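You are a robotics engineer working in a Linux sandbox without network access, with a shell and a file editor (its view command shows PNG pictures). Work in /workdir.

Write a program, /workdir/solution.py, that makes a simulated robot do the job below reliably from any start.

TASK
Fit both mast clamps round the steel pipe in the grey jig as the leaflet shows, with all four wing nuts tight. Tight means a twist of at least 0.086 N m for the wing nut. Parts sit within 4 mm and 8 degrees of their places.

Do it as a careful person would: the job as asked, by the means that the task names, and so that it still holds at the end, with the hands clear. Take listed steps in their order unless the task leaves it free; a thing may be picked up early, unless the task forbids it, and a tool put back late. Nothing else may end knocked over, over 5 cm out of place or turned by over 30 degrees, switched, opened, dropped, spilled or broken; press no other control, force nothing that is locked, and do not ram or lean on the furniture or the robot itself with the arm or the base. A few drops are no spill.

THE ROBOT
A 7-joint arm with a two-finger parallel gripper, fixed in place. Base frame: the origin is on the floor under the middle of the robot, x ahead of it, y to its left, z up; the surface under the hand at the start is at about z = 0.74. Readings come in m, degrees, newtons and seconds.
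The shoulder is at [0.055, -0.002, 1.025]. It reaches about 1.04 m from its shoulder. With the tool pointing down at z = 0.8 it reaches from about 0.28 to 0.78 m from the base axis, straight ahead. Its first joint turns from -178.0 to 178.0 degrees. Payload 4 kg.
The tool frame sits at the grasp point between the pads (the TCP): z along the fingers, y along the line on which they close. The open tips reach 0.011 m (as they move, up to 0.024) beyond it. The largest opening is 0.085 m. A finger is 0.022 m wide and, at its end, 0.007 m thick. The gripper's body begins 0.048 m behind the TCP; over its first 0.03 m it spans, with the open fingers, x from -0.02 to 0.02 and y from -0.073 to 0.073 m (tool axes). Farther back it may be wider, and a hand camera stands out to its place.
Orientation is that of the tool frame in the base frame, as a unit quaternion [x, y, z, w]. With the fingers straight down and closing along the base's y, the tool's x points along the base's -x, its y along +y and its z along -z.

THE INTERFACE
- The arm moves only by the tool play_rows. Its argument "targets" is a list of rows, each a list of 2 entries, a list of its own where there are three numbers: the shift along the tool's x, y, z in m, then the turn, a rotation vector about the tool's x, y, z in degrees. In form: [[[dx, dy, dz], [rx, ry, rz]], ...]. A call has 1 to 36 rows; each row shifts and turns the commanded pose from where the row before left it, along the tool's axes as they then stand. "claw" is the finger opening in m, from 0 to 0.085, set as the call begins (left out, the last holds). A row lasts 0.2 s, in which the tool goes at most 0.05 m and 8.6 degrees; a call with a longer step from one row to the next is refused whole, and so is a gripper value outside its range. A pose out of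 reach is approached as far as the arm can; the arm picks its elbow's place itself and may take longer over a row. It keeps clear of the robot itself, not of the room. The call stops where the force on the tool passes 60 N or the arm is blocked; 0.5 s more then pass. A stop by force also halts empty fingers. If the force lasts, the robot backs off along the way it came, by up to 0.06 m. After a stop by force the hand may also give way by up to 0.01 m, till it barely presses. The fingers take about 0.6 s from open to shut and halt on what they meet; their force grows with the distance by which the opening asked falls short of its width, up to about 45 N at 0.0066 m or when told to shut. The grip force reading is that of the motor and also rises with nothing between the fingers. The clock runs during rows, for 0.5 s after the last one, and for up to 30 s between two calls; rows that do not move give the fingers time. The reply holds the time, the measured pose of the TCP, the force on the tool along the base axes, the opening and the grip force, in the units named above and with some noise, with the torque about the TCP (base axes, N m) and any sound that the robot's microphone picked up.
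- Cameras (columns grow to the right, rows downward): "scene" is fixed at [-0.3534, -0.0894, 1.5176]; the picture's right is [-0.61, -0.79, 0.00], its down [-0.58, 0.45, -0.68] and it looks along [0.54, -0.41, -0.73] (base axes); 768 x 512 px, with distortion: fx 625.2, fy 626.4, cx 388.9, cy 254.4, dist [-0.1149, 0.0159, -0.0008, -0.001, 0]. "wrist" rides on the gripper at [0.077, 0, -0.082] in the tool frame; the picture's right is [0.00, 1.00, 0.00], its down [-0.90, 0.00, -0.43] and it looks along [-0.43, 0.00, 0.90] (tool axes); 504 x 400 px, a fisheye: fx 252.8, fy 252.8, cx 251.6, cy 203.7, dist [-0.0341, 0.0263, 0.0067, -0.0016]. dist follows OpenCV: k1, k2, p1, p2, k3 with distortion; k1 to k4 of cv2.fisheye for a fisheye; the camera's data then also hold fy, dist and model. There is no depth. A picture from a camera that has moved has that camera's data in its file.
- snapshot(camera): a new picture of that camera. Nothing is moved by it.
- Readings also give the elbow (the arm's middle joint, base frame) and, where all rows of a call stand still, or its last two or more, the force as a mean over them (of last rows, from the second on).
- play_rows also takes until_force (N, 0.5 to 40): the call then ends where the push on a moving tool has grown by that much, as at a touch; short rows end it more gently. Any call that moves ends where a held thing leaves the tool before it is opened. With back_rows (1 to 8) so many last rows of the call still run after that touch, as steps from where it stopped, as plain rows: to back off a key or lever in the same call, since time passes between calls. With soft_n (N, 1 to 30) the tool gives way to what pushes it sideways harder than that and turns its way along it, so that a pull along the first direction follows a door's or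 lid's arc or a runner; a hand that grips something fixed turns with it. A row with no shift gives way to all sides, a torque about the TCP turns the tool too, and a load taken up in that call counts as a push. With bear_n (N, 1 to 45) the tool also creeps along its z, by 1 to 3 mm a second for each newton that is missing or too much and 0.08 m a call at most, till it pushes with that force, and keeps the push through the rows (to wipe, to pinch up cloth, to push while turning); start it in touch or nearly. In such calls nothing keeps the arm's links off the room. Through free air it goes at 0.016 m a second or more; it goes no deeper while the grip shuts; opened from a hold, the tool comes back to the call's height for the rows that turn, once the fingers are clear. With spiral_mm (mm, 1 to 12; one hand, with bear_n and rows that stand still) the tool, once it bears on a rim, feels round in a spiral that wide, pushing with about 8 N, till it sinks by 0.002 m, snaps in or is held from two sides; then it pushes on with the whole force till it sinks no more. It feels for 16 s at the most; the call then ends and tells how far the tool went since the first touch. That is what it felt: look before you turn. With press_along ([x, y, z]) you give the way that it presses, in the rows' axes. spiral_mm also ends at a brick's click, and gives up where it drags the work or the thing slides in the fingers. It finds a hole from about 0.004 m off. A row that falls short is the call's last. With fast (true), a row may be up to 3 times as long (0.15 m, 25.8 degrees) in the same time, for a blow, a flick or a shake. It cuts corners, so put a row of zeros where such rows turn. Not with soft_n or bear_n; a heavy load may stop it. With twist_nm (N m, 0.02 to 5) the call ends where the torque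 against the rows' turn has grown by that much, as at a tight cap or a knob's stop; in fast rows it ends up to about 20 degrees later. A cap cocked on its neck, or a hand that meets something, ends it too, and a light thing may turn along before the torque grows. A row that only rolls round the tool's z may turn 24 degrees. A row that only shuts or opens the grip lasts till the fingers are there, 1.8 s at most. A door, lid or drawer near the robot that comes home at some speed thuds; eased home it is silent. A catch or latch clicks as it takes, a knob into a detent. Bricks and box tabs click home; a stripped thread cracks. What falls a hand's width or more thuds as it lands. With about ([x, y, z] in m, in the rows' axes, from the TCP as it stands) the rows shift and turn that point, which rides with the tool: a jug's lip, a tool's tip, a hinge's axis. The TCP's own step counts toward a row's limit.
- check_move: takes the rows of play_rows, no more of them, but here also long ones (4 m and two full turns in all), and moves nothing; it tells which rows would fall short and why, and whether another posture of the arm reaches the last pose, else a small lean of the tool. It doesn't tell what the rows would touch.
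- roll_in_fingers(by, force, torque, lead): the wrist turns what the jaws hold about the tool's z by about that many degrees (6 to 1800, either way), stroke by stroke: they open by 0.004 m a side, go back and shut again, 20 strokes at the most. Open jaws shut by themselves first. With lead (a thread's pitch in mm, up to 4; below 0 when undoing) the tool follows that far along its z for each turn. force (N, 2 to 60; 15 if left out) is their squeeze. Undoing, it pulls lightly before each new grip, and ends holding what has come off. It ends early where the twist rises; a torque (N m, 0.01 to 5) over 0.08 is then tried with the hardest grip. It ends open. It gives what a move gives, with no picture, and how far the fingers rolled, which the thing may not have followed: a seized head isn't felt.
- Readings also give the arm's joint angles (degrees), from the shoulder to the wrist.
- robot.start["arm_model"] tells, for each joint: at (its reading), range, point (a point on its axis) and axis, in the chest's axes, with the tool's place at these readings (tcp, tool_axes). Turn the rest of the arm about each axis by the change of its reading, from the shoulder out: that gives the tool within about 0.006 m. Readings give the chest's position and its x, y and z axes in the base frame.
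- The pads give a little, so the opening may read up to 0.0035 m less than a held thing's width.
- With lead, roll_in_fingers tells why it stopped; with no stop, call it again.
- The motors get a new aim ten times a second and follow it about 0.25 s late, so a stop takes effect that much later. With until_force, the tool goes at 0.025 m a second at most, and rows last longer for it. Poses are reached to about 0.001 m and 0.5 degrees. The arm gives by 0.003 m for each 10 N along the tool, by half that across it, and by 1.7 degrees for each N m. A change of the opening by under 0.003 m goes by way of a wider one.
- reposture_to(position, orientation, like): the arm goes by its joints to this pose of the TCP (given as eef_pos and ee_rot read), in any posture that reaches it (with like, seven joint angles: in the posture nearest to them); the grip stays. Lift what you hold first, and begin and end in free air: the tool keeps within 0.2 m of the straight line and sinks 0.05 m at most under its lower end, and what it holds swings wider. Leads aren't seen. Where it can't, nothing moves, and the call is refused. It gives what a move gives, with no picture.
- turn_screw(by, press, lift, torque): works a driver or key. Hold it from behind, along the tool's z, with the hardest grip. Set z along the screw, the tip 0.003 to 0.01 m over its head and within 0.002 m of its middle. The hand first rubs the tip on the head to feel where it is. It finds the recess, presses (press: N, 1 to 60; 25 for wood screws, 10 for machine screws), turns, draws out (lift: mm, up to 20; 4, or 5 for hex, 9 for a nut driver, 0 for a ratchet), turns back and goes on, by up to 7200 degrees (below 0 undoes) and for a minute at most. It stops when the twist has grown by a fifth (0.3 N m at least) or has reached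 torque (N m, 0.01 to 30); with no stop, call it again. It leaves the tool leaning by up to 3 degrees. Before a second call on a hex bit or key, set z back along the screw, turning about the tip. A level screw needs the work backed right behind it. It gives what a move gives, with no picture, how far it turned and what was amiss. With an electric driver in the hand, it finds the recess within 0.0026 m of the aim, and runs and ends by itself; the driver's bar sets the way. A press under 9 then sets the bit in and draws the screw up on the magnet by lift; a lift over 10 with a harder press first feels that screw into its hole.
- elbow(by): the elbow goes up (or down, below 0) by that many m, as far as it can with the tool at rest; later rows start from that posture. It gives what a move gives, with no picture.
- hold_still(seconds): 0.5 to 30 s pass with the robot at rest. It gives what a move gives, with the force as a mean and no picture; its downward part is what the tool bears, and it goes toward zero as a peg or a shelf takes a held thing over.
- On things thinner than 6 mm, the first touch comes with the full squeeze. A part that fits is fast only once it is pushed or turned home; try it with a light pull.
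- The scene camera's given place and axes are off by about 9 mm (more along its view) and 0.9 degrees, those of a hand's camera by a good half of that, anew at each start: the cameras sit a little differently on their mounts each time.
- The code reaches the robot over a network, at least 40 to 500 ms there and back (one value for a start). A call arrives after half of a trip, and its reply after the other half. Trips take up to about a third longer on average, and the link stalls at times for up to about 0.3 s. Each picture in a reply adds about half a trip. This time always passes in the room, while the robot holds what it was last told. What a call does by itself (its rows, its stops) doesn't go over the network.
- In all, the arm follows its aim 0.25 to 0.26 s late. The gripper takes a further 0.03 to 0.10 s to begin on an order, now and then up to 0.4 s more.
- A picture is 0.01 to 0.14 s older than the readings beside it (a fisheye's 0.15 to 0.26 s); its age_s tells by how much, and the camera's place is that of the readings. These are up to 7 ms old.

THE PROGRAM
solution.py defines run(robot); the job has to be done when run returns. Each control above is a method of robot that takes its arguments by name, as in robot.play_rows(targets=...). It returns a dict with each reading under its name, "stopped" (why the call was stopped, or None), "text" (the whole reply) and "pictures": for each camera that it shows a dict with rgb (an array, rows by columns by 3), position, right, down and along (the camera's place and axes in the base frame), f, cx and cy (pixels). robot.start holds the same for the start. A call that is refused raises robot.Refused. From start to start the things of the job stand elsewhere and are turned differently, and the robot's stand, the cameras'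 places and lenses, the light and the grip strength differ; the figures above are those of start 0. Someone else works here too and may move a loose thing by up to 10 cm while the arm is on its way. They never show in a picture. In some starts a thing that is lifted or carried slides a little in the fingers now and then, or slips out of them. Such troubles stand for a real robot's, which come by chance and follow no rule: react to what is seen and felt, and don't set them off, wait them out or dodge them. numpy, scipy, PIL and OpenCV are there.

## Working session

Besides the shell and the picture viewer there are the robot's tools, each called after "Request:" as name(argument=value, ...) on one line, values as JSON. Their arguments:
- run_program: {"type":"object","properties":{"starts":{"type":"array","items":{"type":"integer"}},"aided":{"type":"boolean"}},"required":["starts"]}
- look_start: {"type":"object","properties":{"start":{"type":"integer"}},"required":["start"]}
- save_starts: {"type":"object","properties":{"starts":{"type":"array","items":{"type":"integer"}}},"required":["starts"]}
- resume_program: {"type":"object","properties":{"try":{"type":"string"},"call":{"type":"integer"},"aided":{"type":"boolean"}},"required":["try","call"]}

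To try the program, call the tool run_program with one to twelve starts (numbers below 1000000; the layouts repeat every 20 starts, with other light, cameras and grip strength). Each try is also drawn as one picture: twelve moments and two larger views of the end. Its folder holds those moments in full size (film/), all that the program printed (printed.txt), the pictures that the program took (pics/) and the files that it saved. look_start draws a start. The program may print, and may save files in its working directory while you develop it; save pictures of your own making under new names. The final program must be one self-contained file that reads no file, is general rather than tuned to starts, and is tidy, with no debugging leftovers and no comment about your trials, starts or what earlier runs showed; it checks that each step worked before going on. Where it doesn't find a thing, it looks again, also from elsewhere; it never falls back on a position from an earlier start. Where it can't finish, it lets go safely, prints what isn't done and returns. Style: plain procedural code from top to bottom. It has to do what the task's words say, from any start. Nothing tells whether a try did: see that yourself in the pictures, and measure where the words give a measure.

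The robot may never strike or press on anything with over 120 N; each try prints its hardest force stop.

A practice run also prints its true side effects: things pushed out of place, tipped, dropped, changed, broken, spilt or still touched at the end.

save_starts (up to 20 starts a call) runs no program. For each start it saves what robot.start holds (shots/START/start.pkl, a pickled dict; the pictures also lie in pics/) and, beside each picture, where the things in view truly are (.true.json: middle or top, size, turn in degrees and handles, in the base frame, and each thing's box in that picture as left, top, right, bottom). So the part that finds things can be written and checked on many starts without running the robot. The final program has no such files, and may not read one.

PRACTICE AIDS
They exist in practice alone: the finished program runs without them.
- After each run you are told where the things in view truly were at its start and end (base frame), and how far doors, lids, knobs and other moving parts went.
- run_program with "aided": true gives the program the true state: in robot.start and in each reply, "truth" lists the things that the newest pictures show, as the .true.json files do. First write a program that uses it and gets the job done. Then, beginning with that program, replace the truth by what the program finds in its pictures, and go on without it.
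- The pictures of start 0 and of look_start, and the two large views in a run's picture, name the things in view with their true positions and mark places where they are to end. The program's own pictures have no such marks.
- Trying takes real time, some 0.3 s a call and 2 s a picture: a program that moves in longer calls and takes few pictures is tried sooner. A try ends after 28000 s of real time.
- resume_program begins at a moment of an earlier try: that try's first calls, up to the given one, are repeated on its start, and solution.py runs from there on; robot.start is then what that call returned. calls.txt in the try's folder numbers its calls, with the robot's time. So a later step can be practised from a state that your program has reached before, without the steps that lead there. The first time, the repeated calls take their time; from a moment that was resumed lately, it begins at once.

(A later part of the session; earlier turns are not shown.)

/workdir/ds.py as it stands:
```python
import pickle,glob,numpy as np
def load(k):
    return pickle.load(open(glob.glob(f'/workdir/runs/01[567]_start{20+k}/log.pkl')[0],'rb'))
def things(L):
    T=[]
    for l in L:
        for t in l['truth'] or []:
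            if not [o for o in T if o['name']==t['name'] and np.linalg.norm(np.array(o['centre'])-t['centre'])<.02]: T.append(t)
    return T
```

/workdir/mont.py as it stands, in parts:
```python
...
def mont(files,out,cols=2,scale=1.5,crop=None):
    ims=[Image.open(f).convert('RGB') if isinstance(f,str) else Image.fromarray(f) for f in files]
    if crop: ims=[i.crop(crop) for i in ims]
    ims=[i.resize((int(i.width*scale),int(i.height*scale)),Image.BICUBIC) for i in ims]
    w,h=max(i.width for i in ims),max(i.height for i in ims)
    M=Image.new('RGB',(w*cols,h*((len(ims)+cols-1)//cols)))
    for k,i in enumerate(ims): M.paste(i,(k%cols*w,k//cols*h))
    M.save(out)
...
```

View /workdir/runs/045_start138/film.png

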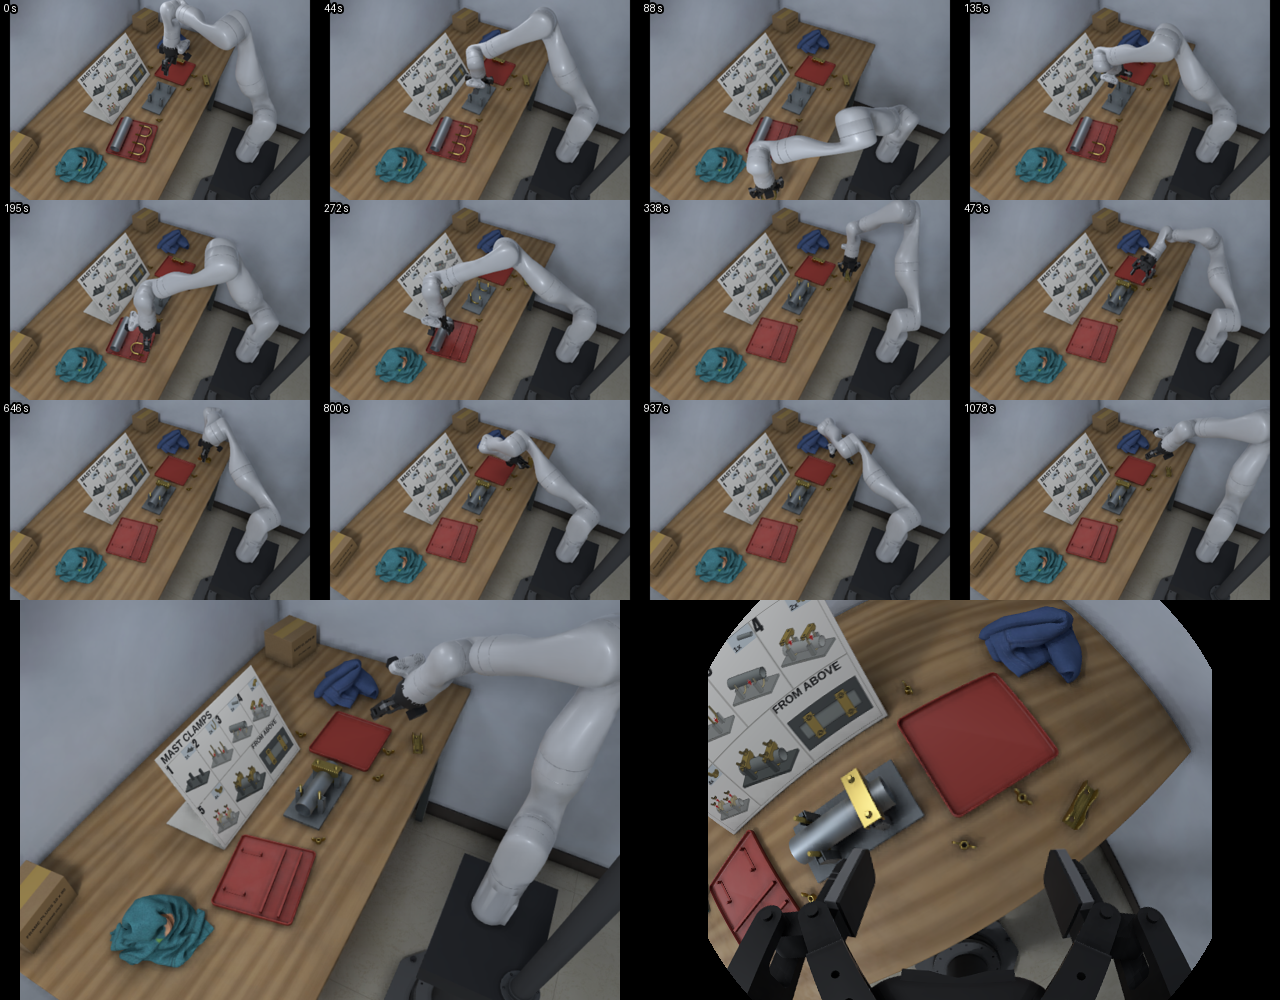

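```bash
cd /workdir; cat dev.py | head -40; cat mont.py; ls runs/045_start138/pics | sort -n | grep png | tr '\n' ' '; awk 'NR>330{printf "%s:%s:%s ", $1,$2,substr($4,1,4)}' runs/045_start138/calls.txt | fold -w 4000 | head -3; cat runs/045_start138/pics/$(ls runs/045_start138/pics | sort -n | grep json | tail -1)
```

```text
import glob,os
_src=''.join(open(f).read() for f in sorted(glob.glob('/workdir/src/[a-z]_*.py')))
exec(compile(_src,'solution_parts','exec'))
from ds import *
from mont import mont
np.set_printoptions(suppress=True,precision=2,linewidth=180)
def note(*a): pass
def keep(*a): pass
def log(*a): pass
def begin(L):
    pic,r=L[0]['pic'],L[0]['r']; S.calibrated=False
    v=make_view(pic,r); S.mount=np.r_[v.axes.T@v.tool@[.077,0,-.082],0,0,0]; learn_arm(pickle.load(open('/workdir/shots/0/start.pkl','rb')))
def mv(l): return mask_hand(make_view(l['pic'],l['r']))
def draw(view,items,scale=3,size=None,edges=None):
    im=cv2.resize(view.lens['rgb'],None,fx=scale,fy=scale,interpolation=cv2.INTER_CUBIC).copy()
    for it in items:
        px=outline(view,it,EDGES[it.kind] if edges is None else edges)[1]
        for q in (px+.5)*scale-.5: cv2.circle(im,tuple(np.round(q).astype(int)),1,(0,255,255),-1)
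    if size:
        c=np.round(px.mean(0)*scale).astype(int); im=np.pad(im,((size,size),(size,size),(0,0))); c=np.clip(c,0,[504*scale,400*scale]); im=im[c[1]+size//2:c[1]+size//2+size,c[0]+size//2:c[0]+size//2+size]
    return im
def true_thing(t):
    c=np.array(t['centre']); n=t['name']; y=t.get('yaw',0)
    if 'jig' in n: return thing('jig',[c[0],c[1],.74],spin(y*UP))
    if n=='wing nut': return thing('nut',c-.0095*UP,spin(y*UP))
    if n=='pipe saddle': return thing('saddle',c+.012*UP,spin((y+90)*UP))
    if n=='short steel pipe': return thing('pipe',c,spin(y*UP))
    if n=='u-bolt': z=-heading(y); return thing('bolt',c+.0385*z,np.column_stack([UP,np.cross(z,UP),z]))
    if 'tray' in n: return thing('pipe tray' if 'pipe' in n else 'tray',[c[0],c[1],.74],spin(y*UP))
def keep_trials(t): S.trials = t
import sys,numpy as np
from PIL import Image
def mont(files,out,cols=2,scale=1.5,crop=None):
    ims=[Image.open(f).convert('RGB') if isinstance(f,str) else Image.fromarray(f) for f in files]
    if crop: ims=[i.crop(crop) for i in ims]
    ims=[i.resize((int(i.width*scale),int(i.height*scale)),Image.BICUBIC) for i in ims]
    w,h=max(i.width for i in ims),max(i.height for i in ims)
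    M=Image.new('RGB',(w*cols,h*((len(ims)+cols-1)//cols)))
    for k,i in enumerate(ims): M.paste(i,(k%cols*w,k//cols*h))
    M.save(out)
if __name__=='__main__':
    mont(sys.argv[4:],sys.argv[1],int(sys.argv[2]),float(sys.argv[3]))
000_scene.png 000_wrist.png 005_wrist.png 008_wrist.png 012_wrist.png 015_wrist.png 019_wrist.png 024_wrist.png 028_wrist.png 032_wrist.png 036_wrist.png 039_wrist.png 044_wrist.png 048_wrist.png 051_wrist.png 055_wrist.png 066_wrist.png 080_wrist.png 083_wrist.png 087_wrist.png 098_wrist.png 103_wrist.png 108_wrist.png 116_wrist.png 120_wrist.png 123_wrist.png 126_wrist.png 130_wrist.png 141_wrist.png 153_wrist.png 157_wrist.png 165_wrist.png 175_wrist.png 183_wrist.png 186_wrist.png 194_wrist.png 198_wrist.png 201_wrist.png 204_wrist.png 207_wrist.png 218_wrist.png 223_wrist.png 234_wrist.png 237_wrist.png 240_wrist.png 243_wrist.png 246_wrist.png 251_wrist.png 254_wrist.png 266_wrist.png 269_wrist.png 273_wrist.png 284_wrist.png 287_wrist.png 290_wrist.png 294_wrist.png 298_wrist.png 302_wrist.png 305_wrist.png 315_wrist.png 323_wrist.png 326_wrist.png 330_wrist.png 333_wrist.png 338_wrist.png 341_wrist.png 344_wrist.png 358_wrist.png 362_wrist.png 365_wrist.png 368_wrist.png 372_wrist.png 382_wrist.png 394_wrist.png 397_wrist.png 400_wrist.png 411_wrist.png 427_wrist.png 430_wrist.png 433_wrist.png 438_wrist.png 441_wrist.png 444_wrist.png 447_wrist.png 461_wrist.png 465_wrist.png 468_wrist.png 471_wrist.png 474_wrist.png 484_wrist.png 494_wrist.png 497_wrist.png 500_wrist.png 511_wrist.png 528_wrist.png 531_wrist.png 534_wrist.png 549_wrist.png 553_wrist.png 557_wrist.png 560_wrist.png 563_wrist.png 566_wrist.png 569_wrist.png 578_wrist.png 587_wrist.png 590_wrist.png 597_wrist.png 607_wrist.png 617_wrist.png 620_wrist.png 624_wrist.png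 627_wrist.png 630_wrist.png 633_wrist.png 637_wrist.png 652_wrist.png 655_wrist.png 658_wrist.png 661_wrist.png 664_wrist.png 678_wrist.png 681_wrist.png 684_wrist.png 687_wrist.png 690_wrist.png 700_wrist.png 710_wrist.png 713_wrist.png 717_wrist.png 723_wrist.png 727_wrist.png 730_wrist.png 733_wrist.png 736_wrist.png 743_wrist.png 746_wrist.png 749_wrist.png 752_wrist.png 755_wrist.png 768_wrist.png 331:473.3:play 332:473.4:snap 333:474.5:play 334:475.5:play 335:476.5:play 336:478.7:play 337:479.6:play 338:480.6:play 339:482.0:play 340:483.6:play 341:484.4:play 342:484.5:snap 343:486.4:elbo 344:492.0:play 345:493.0:play 346:494.0:play 347:496.9:play 348:498.1:play 349:499.7:play 350:502.7:elbo 351:506.3:play 352:507.1:play 353:507.2:snap 354:509.8:play 355:510.5:play 356:510.6:snap 357:521.7:play 358:522.4:play 359:522.5:snap 360:523.8:play 361:524.8:play 362:525.8:play 363:528.0:play 364:529.0:play 365:530.0:play 366:531.5:play 367:533.1:play 368:533.9:play 369:534.0:snap 370:540.0:play 371:542.6:repo 372:545.1:repo 373:547.7:repo 374:548.7:play 375:550.3:play 376:551.5:repo 377:552.8:play 378:554.4:play 379:556.0:play 380:559.6:repo 381:562.9:repo 382:566.3:play 383:567.1:play 384:567.2:snap 385:570.9:play 386:571.7:play 387:571.8:snap 388:576.6:play 389:577.4:play 390:577.5:snap 391:579.0:elbo 392:581.3:play 393:582.1:play 394:582.2:snap 395:584.9:play 396:585.7:play 397:585.8:snap 398:588.2:play 399:589.0:play 400:589.0:snap 401:595.1:play 402:595.9:play 403:596.0:snap 404:597.3:play 405:598.2:play 406:599.2:play 407:601.4:play 408:602.4:play 409:603.8:play 410:605.2:play 411:606.8:play 412:608.4:play 413:610.0:elbo 414:613.4:play 415:614.2:play 416:614.2:snap 417:615.7:elbo 418:617.5:play 419:618.3:play 420:618.4:snap 421:622.2:play 422:623.0:play 423:623.0:snap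 424:625.8:play 425:626.6:play 426:626.7:snap 427:634.8:play 428:635.6:play 429:635.6:snap 430:636.9:play 431:637.9:play 432:638.9:play 433:641.1:play 434:642.1:play 435:643.5:play 436:645.1:play 437:645.8:play 438:645.9:snap 439:647.7:elbo 440:650.3:play 441:651.3:play 442:652.3:play 443:655.1:play 444:656.5:play 445:658.0:play 446:659.9:play 447:660.7:play 448:660.8:snap 449:662.9:play 450:663.7:play 451:663.8:snap 452:673.4:play 453:674.2:play 454:674.3:snap 455:675.5:play 456:676.5:play 457:677.5:play 458:679.7:play 459:680.7:play 460:681.7:play 461:683.1:play 462:684.7:play 463:685.5:play 464:685.6:snap 465:689.9:play 466:692.5:repo 467:695.8:repo 468:698.4:repo 469:699.6:play 470:701.3:play 471:702.3:play 472:705.5:play 473:706.9:play 474:708.5:play 475:710.1:play 476:713.6:repo 477:716.8:repo 478:719.0:play 479:719.8:play 480:719.9:snap 481:721.8:play 482:722.6:play 483:722.7:snap 484:729.4:play 485:730.2:play 486:730.3:snap 487:731.6:play 488:732.6:play 489:733.6:play 490:735.8:play 491:736.8:play 492:737.8:play 493:739.1:play 494:741.2:play 495:742.5:play 496:744.3:play 497:745.9:play 498:748.0:elbo 499:752.0:play 500:752.8:play 501:752.9:snap 502:756.0:play 503:756.8:play 504:756.9:snap 505:758.1:elbo 506:761.9:play 507:762.7:play 508:762.8:snap 509:764.8:play 510:765.5:play 511:765.6:snap 512:768.1:play 513:768.8:play 514:768.9:snap 515:771.3:play 516:772.1:play 517:772.2:snap 518:781.0:play 519:781.8:play 520:781.9:snap 521:783.2:play 522:784.2:play 523:786.4:play 524:787.4:play 525:788.4:play 526:789.9:play 527:791.5:play 528:792.3:play 529:792.4:snap 530:800.2:play 531:801.1:play 532:804.2:play 533:805.6:play 534:807.2:play 535:811.0:play 536:811.8:play 537:811.9:snap 538:813.9:play 539:814.6:play 540:814.7:snap 541:822.5:play 542:825.4:repo 543:828.4:repo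 544:831.4:repo 545:832.3:play 546:833.1:play 547:833.2:snap 548:834.5:play 549:835.5:play 550:836.5:play 551:838.7:play 552:839.7:play 553:841.1:play 554:842.7:play 555:843.5:play 556:843.6:snap 557:845.2:play 558:848.2:repo 559:850.8:repo 560:853.7:repo 561:855.1:play 562:856.7:play 563:858.3:play 564:861.7:play 565:862.5:play 566:862.5:snap 567:866.3:play 568:867.0:play 569:867.1:snap 570:868.9:elbo 571:872.3:play 572:873.1:play 573:873.1:snap 574:875.1:play 575:875.9:play 576:876.0:snap 577:879.0:play 578:879.8:play 579:879.8:snap 580:882.2:play 581:883.0:play 582:883.1:snap 583:888.9:play 584:889.8:play 585:889.9:snap 586:891.0:play 587:892.0:play 588:893.0:play 589:895.2:play 590:896.2:play 591:897.1:play 592:898.1:play 593:899.5:play 594:900.9:play 595:902.5:play 596:904.1:play 597:905.0:
elbo 598:908.8:play 599:909.6:play 600:909.7:snap 601:911.6:play 602:912.4:play 603:912.5:snap 604:916.4:play 605:917.2:play 606:917.3:snap 607:919.6:play 608:920.5:play 609:920.5:snap 610:926.8:play 611:927.5:play 612:927.6:snap 613:928.7:play 614:929.7:play 615:930.7:play 616:932.9:play 617:933.9:play 618:935.3:play 619:936.9:play 620:938.5:play 621:940.0:play 622:941.5:elbo 623:945.3:play 624:946.1:play 625:946.1:snap 626:948.0:play 627:948.8:play 628:948.9:snap 629:953.0:play 630:953.8:play 631:953.9:snap 632:957.5:play 633:958.3:play 634:958.3:snap 635:964.2:play 636:965.0:play 637:965.1:snap 638:966.4:play 639:967.4:play 640:968.4:play 641:970.5:play 642:971.5:play 643:972.5:play 644:973.9:play 645:975.5:play 646:976.3:play 647:976.4:snap 648:978.8:play 649:979.8:play 650:980.8:play 651:983.7:play 652:985.1:play 653:986.7:play 654:988.8:play 655:989.5:play 656:989.6:snap 657:993.8:play 658:994.6:play 659:994.7:snap 660:999.1:elbo 661:1005.3:play 662:1006.1:play 663:1006.2:snap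 664:1007.5:play 665:1009.1:play 666:1010.7:play 667:1013.7:play 668:1014.5:play 669:1014.6:snap 670:1015.9:elbo 671:1017.7:play 672:1018.5:play 673:1018.6:snap 674:1022.1:play 675:1022.9:play 676:1023.0:snap 677:1025.8:play 678:1026.6:play 679:1026.7:snap 680:1032.6:play 681:1033.4:play 682:1033.5:snap 683:1034.8:play 684:1036.4:play 685:1038.0:play 686:1041.0:play 687:1041.8:play 688:1041.8:snap 689:1043.7:play 690:1044.5:play 691:1044.6:snap 692:1048.2:play 693:1049.0:play 694:1049.1:snap 695:1051.8:play 696:1052.6:play 697:1052.7:snap 698:1058.6:play 699:1059.4:play 700:1059.5:snap 701:1060.6:play 702:1061.6:play 703:1062.6:play 704:1064.8:play 705:1065.8:play 706:1066.7:play 707:1068.1:play 708:1069.5:play 709:1071.1:play 710:1072.7:play 711:1076.7:play 712:1077.5:play 713:1077.6:snap {"position": [0.4728, -0.2585, 1.1306], "right": [-0.5332, -0.846, 0.0037], "down": [-0.8347, 0.5254, -0.1652], "along": [0.1379, -0.0912, -0.9863], "f": 252.8, "cx": 251.6, "cy": 203.7, "fy": 252.8, "dist": [-0.0341, 0.0263, 0.0067, -0.0016], "model": "fisheye", "age_s": 0.23}
```

```bash
cd /workdir; cat src/d_find.py | sed -n 1,260p
```

```text
# ---------------------------------------------------------------- finding things

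# For each kind: its colour, the map's cell size, the turn after which it looks the same, the least score to believe.
LOOKS = {"jig": ("grey", 0.005, 180, 0.4), "leaflet": ("grey", 0.008, 360, 0.3),
         "tray": ("red", 0.005, 180, 0.3), "pipe tray": ("red", 0.005, 180, 0.3),
         "pipe": ("grey", 0.004, 180, 0.3), "bolt": ("brass", 0.002, 360, 0.35),
         "saddle": ("brass", 0.003, 180, 0.35), "nut": ("brass", 0.002, 180, 0.2)}
# The ways a part can rest, the usual one first, and how many of them a fall may end in.
RESTS = {"bolt": [spin(90 * Y), spin(90 * Y) @ spin(180 * UP)],
         "saddle": [spin(turn) for turn in (0 * X, 180 * X, 90 * X, -90 * X, 90 * Y, -90 * Y)],
         "nut": [spin(turn * X) for turn in (0, 90, -90, 123, -123, 180)]}
FALLS = {"saddle": 4, "nut": 6}


def learn_wood(views):
    colours = np.vstack([view.colour[view.free > 0] for view in views])
    S.wood = np.median(colours[(colours[:, 2] > 0.15) & (colours[:, 1] > 0) & (colours[:, 1] < 0.45)], axis=0)


def stuff(view, name):
    """How much each pixel looks like brass, red, grey, cloth or bare wood (0 to 1)."""
    _, red, yellow = np.moveaxis(cv2.GaussianBlur(view.colour, (0, 0), 0.8) - S.wood, -1, 0)
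    cloth = (red < -0.5) | (yellow < -0.6)
    measure = {"brass": (yellow + 0.33 * np.maximum(red, 0) - 0.05) / 0.15 - 9 * cloth, "red": (red - 0.2) / 0.15,
               "grey": -(red + yellow + 0.2) / 0.15 - 99 * cloth, "cloth": 1.0 * cloth,
               "wood": (0.2 - np.hypot(red, yellow)) / 0.05}[name]
    image = np.clip(measure, 0, 1).astype(np.float32)
    if name == "red":
        for patch in cv2.findContours((image > 0.5).astype(np.uint8), cv2.RETR_EXTERNAL, cv2.CHAIN_APPROX_SIMPLE)[0]:
            cv2.fillConvexPoly(image, cv2.convexHull(patch), 1)
    return image


def table_grid(centre, half, cell, z):
    steps = np.arange(-half, half + cell / 2, cell)
    x, y = np.meshgrid(centre[0] + steps, centre[1] + steps)
    return np.dstack([x, y, np.full_like(x, z)])


def mosaic(views, images, grid):
    """The images merged into one map from above; also where anything of it was seen."""
    total, weights = 0, 1e-9
    for view, image in zip(views, images):
        pixels, ray = project(view, grid), eye(view) - grid
        weight = pick_pixels(view.free, pixels, cv2.INTER_NEAREST) * (ray[..., 2] / (ray ** 2).sum(-1)) ** 4
        total, weights = total + weight * pick_pixels(image, pixels), weights + weight
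    return (total / weights).astype(np.float32), weights > 1e-3


def leaflet_pattern(yaw, cell):
    """A pattern that answers to the leaflet's foot: pale behind it, but not before it or beside it."""
    x, y, _ = np.moveaxis((table_grid((0, 0), 0.3, cell, 0) @ spin(yaw * UP)) - LEAFLET_FOOT, -1, 0)
    x, behind = abs(x), (y > 0) & (y < 0.05)
    parts = ((x < 0.21) & behind, 1), ((x < 0.21) & (y < 0) & (y > -0.03), -1), ((x > 0.22) & (x < 0.27) & behind, -1)
    return sum(sign * part / part.sum() for part, sign in parts).astype(np.float32)


def footprint(points, cell):
    """A pattern that answers to a patch of this shape with nothing like it round about."""
    ring = 3
    half = int(np.abs(points[:, :2]).max() / cell) + ring + 2
    patch = np.zeros((2 * half + 1, 2 * half + 1), np.uint8)
    patch[tuple(np.round(points[:, 1::-1] / cell).astype(int).T + half)] = 1
    patch = cv2.morphologyEx(patch, cv2.MORPH_CLOSE, np.ones((3, 3), np.uint8))
    around = cv2.dilate(patch, np.ones((2 * ring + 1, 2 * ring + 1), np.uint8)) - patch
    return (patch / patch.sum() - around / around.sum()).astype(np.float32)


def ground(points):
    """The height of what the trays and the jig's plate offer to stand on under these points."""
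    height = np.full(len(points), S.table)
    for item in S.things:
        x, y, _ = np.abs((points - item.p) @ item.R).T
        if item.kind in TRAY_HALF:
            height[(x < TRAY_HALF[item.kind][0]) & (y < TRAY_HALF[item.kind][1])] = S.table + TRAY_FLOOR
        if item.kind == "jig":
            height[(x < 0.11) & (y < 0.055)] = S.table + PLATE_TOP
    return height


def guesses(views, images, kind, lie, centre, half, count):
    """The likeliest poses of a thing that lies this way, judged by its colour alone."""
    _, cell, period, _ = LOOKS[kind]
    points = SOLID[kind] @ lie.T
    height = max(0, -points[:, 2].min())
    seen_at = {"bolt": 0.016, "pipe": 0.026, "saddle": 0.018, "nut": 0.011}.get(kind, 0.008)
    grid = table_grid(centre, half, cell, S.table + seen_at)
    plan, _ = mosaic(views, images, grid)
    yaws = np.arange(0, period, 6 if cell > 0.003 else 12)
    if kind == "leaflet":
        yaws = S.middle - 90 + np.arange(-48, 49, 4)
    patterns = [leaflet_pattern(yaw, cell) if kind == "leaflet" else footprint(points @ spin(yaw * UP).T, cell)
                for yaw in yaws]
    scores = np.array([cv2.filter2D(plan, -1, pattern, borderType=cv2.BORDER_CONSTANT) for pattern in patterns])
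    best = scores.max(0) * (np.linalg.norm((grid - S.shoulder)[..., :2], axis=2) < 1.05)
    peaks = np.argwhere((best == ndimage.maximum_filter(best, 11)) & (best > 0.12))
    found = []
    for row, column in sorted(peaks, key=lambda at: -best[tuple(at)])[:count]:
        p = grid[row, column].copy()
        p[2] = ground(p[None])[0] + height if kind in COUNTS else S.table
        found.append(thing(kind, p, spin(yaws[scores[:, row, column].argmax()] * UP) @ lie))
    return found


def sharpen(views, item):
    """From a rough pose of a thing to the one where its edges match best."""
    across, yaws, heights, freedom = {
        "leaflet": (np.arange(-0.04, 0.041, 0.005)[:, None] * X, (-3, 0, 3), [0], loose(0.02, 0, 4)),
        "nut": (None, range(-90, 90, 15), (0, 0.003), loose(0.004, 0.002, 10, 2 if item.R[2, 2] > 0.7 else 8)),
        "saddle": (None, (-6, 0, 6), (0, 0.005), loose(0.005, 0.005, 8, 8)),
        "bolt": (None, (-6, 0, 6), (0, 0.005, 0.01), loose(0.005, 0.004, 8, 2)),
        "pipe": (None, (0,), (0, 0.003), loose(0.008, 0.003, 6, 1))}.get(item.kind, (None, (0,), [0], loose(0.01, 0, 5)))
    steps = np.arange(-0.006, 0.0061, 0.002)
    if across is None:
        shifts = np.array(list(product(steps, steps, heights)))
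    else:
        shifts = np.vstack([(across + 3 * step * Y) @ item.R.T for step in steps])
    trials = []
    for yaw in yaws:
        trial = thing(item.kind, item.p, spin(yaw * UP) @ item.R)
        scores = agreement(views, trial, shifts, 2.0)
        trial.p, trial.score = trial.p + shifts[scores.argmax()], scores.max()
        trials.append(trial)
    reaches = (3, 2, 1.5, 1.5) if item.kind in ("nut", "bolt") else (8, 6, 4, 3, 2, 1.5)
    trials = [fit_edges(views, trial, freedom, reaches) for trial in sorted(trials, key=lambda t: -t.score)[:2]]
    best = max(trials, key=lambda t: t.score)
    if item.kind == "pipe":
        shifts = np.arange(-0.04, 0.0401, 0.001)[:, None] * best.R[:, 0]
        best.p = best.p + shifts[agreement(views, best, shifts, edges=pipe_ends()).argmax()]
        fit_edges(views, best, loose(0.002, 0.002, 2, 1), (2, 1.5, 1.5))
    return best


def fill(views, images, item):
    """How much of a thing's body shows its colour in the views."""
    pixels = [project(view, body(item)) for view in views]
    seen = np.array([pick_pixels(view.free, at, cv2.INTER_NEAREST) for view, at in zip(views, pixels)])
    return (seen * np.array([pick_pixels(image, at) for image, at in zip(images, pixels)])).sum() / (seen.sum() + 20)


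def best_views(views, p, count=3):
    """The views that show a place from nearest by."""
    def merit(view):
        around = p + 0.015 * np.array([X, -X, Y, -Y])
        return pick_pixels(view.free, project(view, around), cv2.INTER_NEAREST).mean() / np.linalg.norm(eye(view) - p)
    ranked = sorted(views, key=merit, reverse=True)[:count]
    return [view for view in ranked if merit(view) >= 0.6 * merit(ranked[0])]


def find(views, kind, count=1, centre=None, half=None, besides=(), fallen=False, hints=()):
    """Up to count things of a kind that the views show round a place, other than those besides."""
    colour, _, _, least = LOOKS[kind]
    if centre is None:
        centre, half = S.shoulder + 0.5 * heading(S.middle), 0.75
    for view in views:
        view.image = stuff(view, colour) * (1 - covered(view, besides))
    rough = [(hint, 1.0) for hint in hints]
    for index, lie in enumerate(RESTS.get(kind, [np.eye(3)])[:FALLS.get(kind, 1) if fallen else 1]):
        rough += [(guess, 0.88 if index else 1.0)
                  for guess in guesses(views, [view.image for view in views], kind, lie, centre, half, 2 * count + 2)]
    trials = []
    for guess, likelihood in rough:
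        near = best_views(views, guess.p, 4 if kind == "leaflet" else 3)
        item = sharpen(near, guess)
        item.merit = likelihood * item.score * np.sqrt(fill(near, [view.image for view in near], item))
        trials.append(item)
    found = []
    for item in sorted(trials, key=lambda t: -t.merit):
        apart = {"nut": 0.012, "bolt": 0.03, "saddle": 0.025}.get(kind, 0.1)
        if item.merit > least and all(np.linalg.norm(middle(item) - middle(other)) > apart for other in found):
            found.append(item)
    keep_trials(trials)
    return found[:count]


def tumbled(views, kind, centre, besides):
    """A brass part that lies near a place in no usual way, such as across the jig; in a list.
    Its shape is drawn onto the patch of its colour from many poses, and its edges decide among them."""
    brass = [stuff(view, "brass") > 0.5 for view in views]
    patches = [(image * without(view, besides).free).astype(np.uint8) for view, image in zip(views, brass)]
    space = np.vstack([table_grid(centre, 0.12, 0.003, S.table + z).reshape(-1, 3) for z in np.arange(0.005, 0.11, 0.003)])
    for view, patch in zip(views, patches):
        space = space[np.hstack([pick_pixels(patch, project(view, part), cv2.INTER_NEAREST)
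                                 for part in np.array_split(space, len(space) // 30000 + 1) if len(part)] + [[]]) > 0]
    if len(space) < 15:
        return []
    shape = SOLID[kind][::len(SOLID[kind]) // 150] - SOLID[kind].mean(0)
    size, tree = np.linalg.norm(shape, axis=1).max(), KDTree(space)
    densest = space[tree.query_ball_point(space, size, return_length=True).argmax()]
    centre = space[tree.query_ball_point(densest, 1.5 * size)].mean(0)
    targets = []
    for view, image, patch in zip(views, brass, patches):
        pixels, reach = np.argwhere(patch)[:, ::-1], 330 * size / np.linalg.norm(centre - eye(view))
        pixels = pixels[np.linalg.norm(pixels - project(view, centre), axis=1) < reach]
        targets.append((view, ndimage.distance_transform_edt(~image & (view.free > 0)), pixels[::len(pixels) // 100 + 1]))

    def misses(x, R):
        points = centre + x[:3] / 1000 + shape @ (spin(x[3:]) @ R).T
        parts = []
        for view, distance, pixels in targets:
            at = project(view, points)
            parts += [ndimage.map_coordinates(distance, at.T[::-1], order=1, mode="nearest"), KDTree(at).query(pixels)[0]]
        return np.concatenate(parts)

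    trials = []
    for R in Rotation.create_group("I").as_matrix():
        fit = optimize.least_squares(misses, np.full(6, 0.1), args=(R,), loss="soft_l1", f_scale=4, x_scale=10, max_nfev=14)
        R = spin(fit.x[3:]) @ R
        trials.append((fit.cost, thing(kind, centre + fit.x[:3] / 1000 - R @ SOLID[kind].mean(0), R)))
    trials = [fit_edges(views, trial, loose(0.004, 0.004, 8, 8), (6, 4, 3, 2, 1.5, 1.5))
              for _, trial in sorted(trials, key=lambda t: t[0])[:20]]
    best = max(trials, key=lambda t: t.score)
    keep_trials(trials)
    return [best] if best.score > 0.55 else []


def lodged(views):
    """The pipe where it has fallen into the jig, onto both U-bolts or tipped over one; in a list."""
    trials = []
    for x, yaw in product(np.arange(-0.075, 0.076, 0.015), (-5, 0, 5)):
        R = S.jig.R @ spin(yaw * UP) @ spin(11 * np.sign(x) * (abs(x) > 0.04) * Y)
        trial = thing("pipe", S.jig.p + S.jig.R @ [x, 0, PIPE_AXIS], R)
        trials.append(fit_edges(views, trial, loose(0.005, 0.004, 4, 3), (8, 6, 4, 3, 2, 1.5)))
    best = max(trials, key=lambda t: t.score)
    return [best] if best.score > 0.55 else []


def middle(item):
    return body(item).mean(0)


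def laid_flat(item):
    """The pose of a part, made exact if it all but rests flat on the table or in a tray."""
    if item.kind in RESTS:
        tilt = min((turn_onto(item.R @ lie[2], UP) for lie in RESTS[item.kind]), key=np.linalg.norm)
        centre = middle(item)
        flat = thing(item.kind, centre + spin(tilt) @ (item.p - centre), spin(tilt) @ item.R)
        floor = ground(body(flat))
        gap = body(flat)[:, 2].min() - floor.max()
        if np.linalg.norm(tilt) < (25 if item.kind == "nut" else 4) and np.ptp(floor) == 0 and gap < 0.003:
            return thing(item.kind, flat.p - gap * UP, flat.R)
    return item


def find_trays(views, bolts):
    """Both trays; the one that the U-bolts lie in has its y pointing from their tips to their bends."""
    trays = find(views, "tray", 2)
    for index, tray in enumerate(trays):
        held = [bolt for bolt in bolts if np.linalg.norm(middle(bolt) - tray.p) < 0.12]
        trials = [thing("pipe tray" if held else "tray", tray.p, spin(yaw * UP) @ tray.R) for yaw in (0, 90, 180, 270)]
        if held:
            trials = [max(trials, key=lambda t: -t.R[:, 1] @ held[0].R[:, 2])]
        near = [in_red(view) for view in best_views(views, tray.p, 6)]
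        trials = [fit_edges(near, trial, loose(0.005, 0, 2), (8, 6, 4, 3, 2, 1.5)) for trial in trials[:2]]
        trays[index] = max(trials, key=lambda t: t.score)
    return trays
```

```bash
cd /workdir; P=runs/045_start138/pics; python - <<'E'
import cv2,numpy as np
from mont import mont
from PIL import Image
P='runs/045_start138/pics/'
ids='338 341 344 358 362 365 368 372 382 394 397 400 411 427 430 433 438 441 444 447'.split()
ims=[]
for i in ids:
    im=np.array(Image.open(P+i+'_wrist.png').convert('RGB')); cv2.putText(im,i,(5,25),0,.8,(255,255,0),2); ims.append(im)
mont(ims,'m1.png',5,.75)
ids='461 465 468 471 474 484 494 497 500 511 528 531 534 549 553 557 560 563 566 569'.split()
ims=[]
for i in ids:
    im=np.array(Image.open(P+i+'_wrist.png').convert('RGB')); cv2.putText(im,i,(5,25),0,.8,(255,255,0),2); ims.append(im)
mont(ims,'m2.png',5,.75)
E
```

```text
(no output)
```

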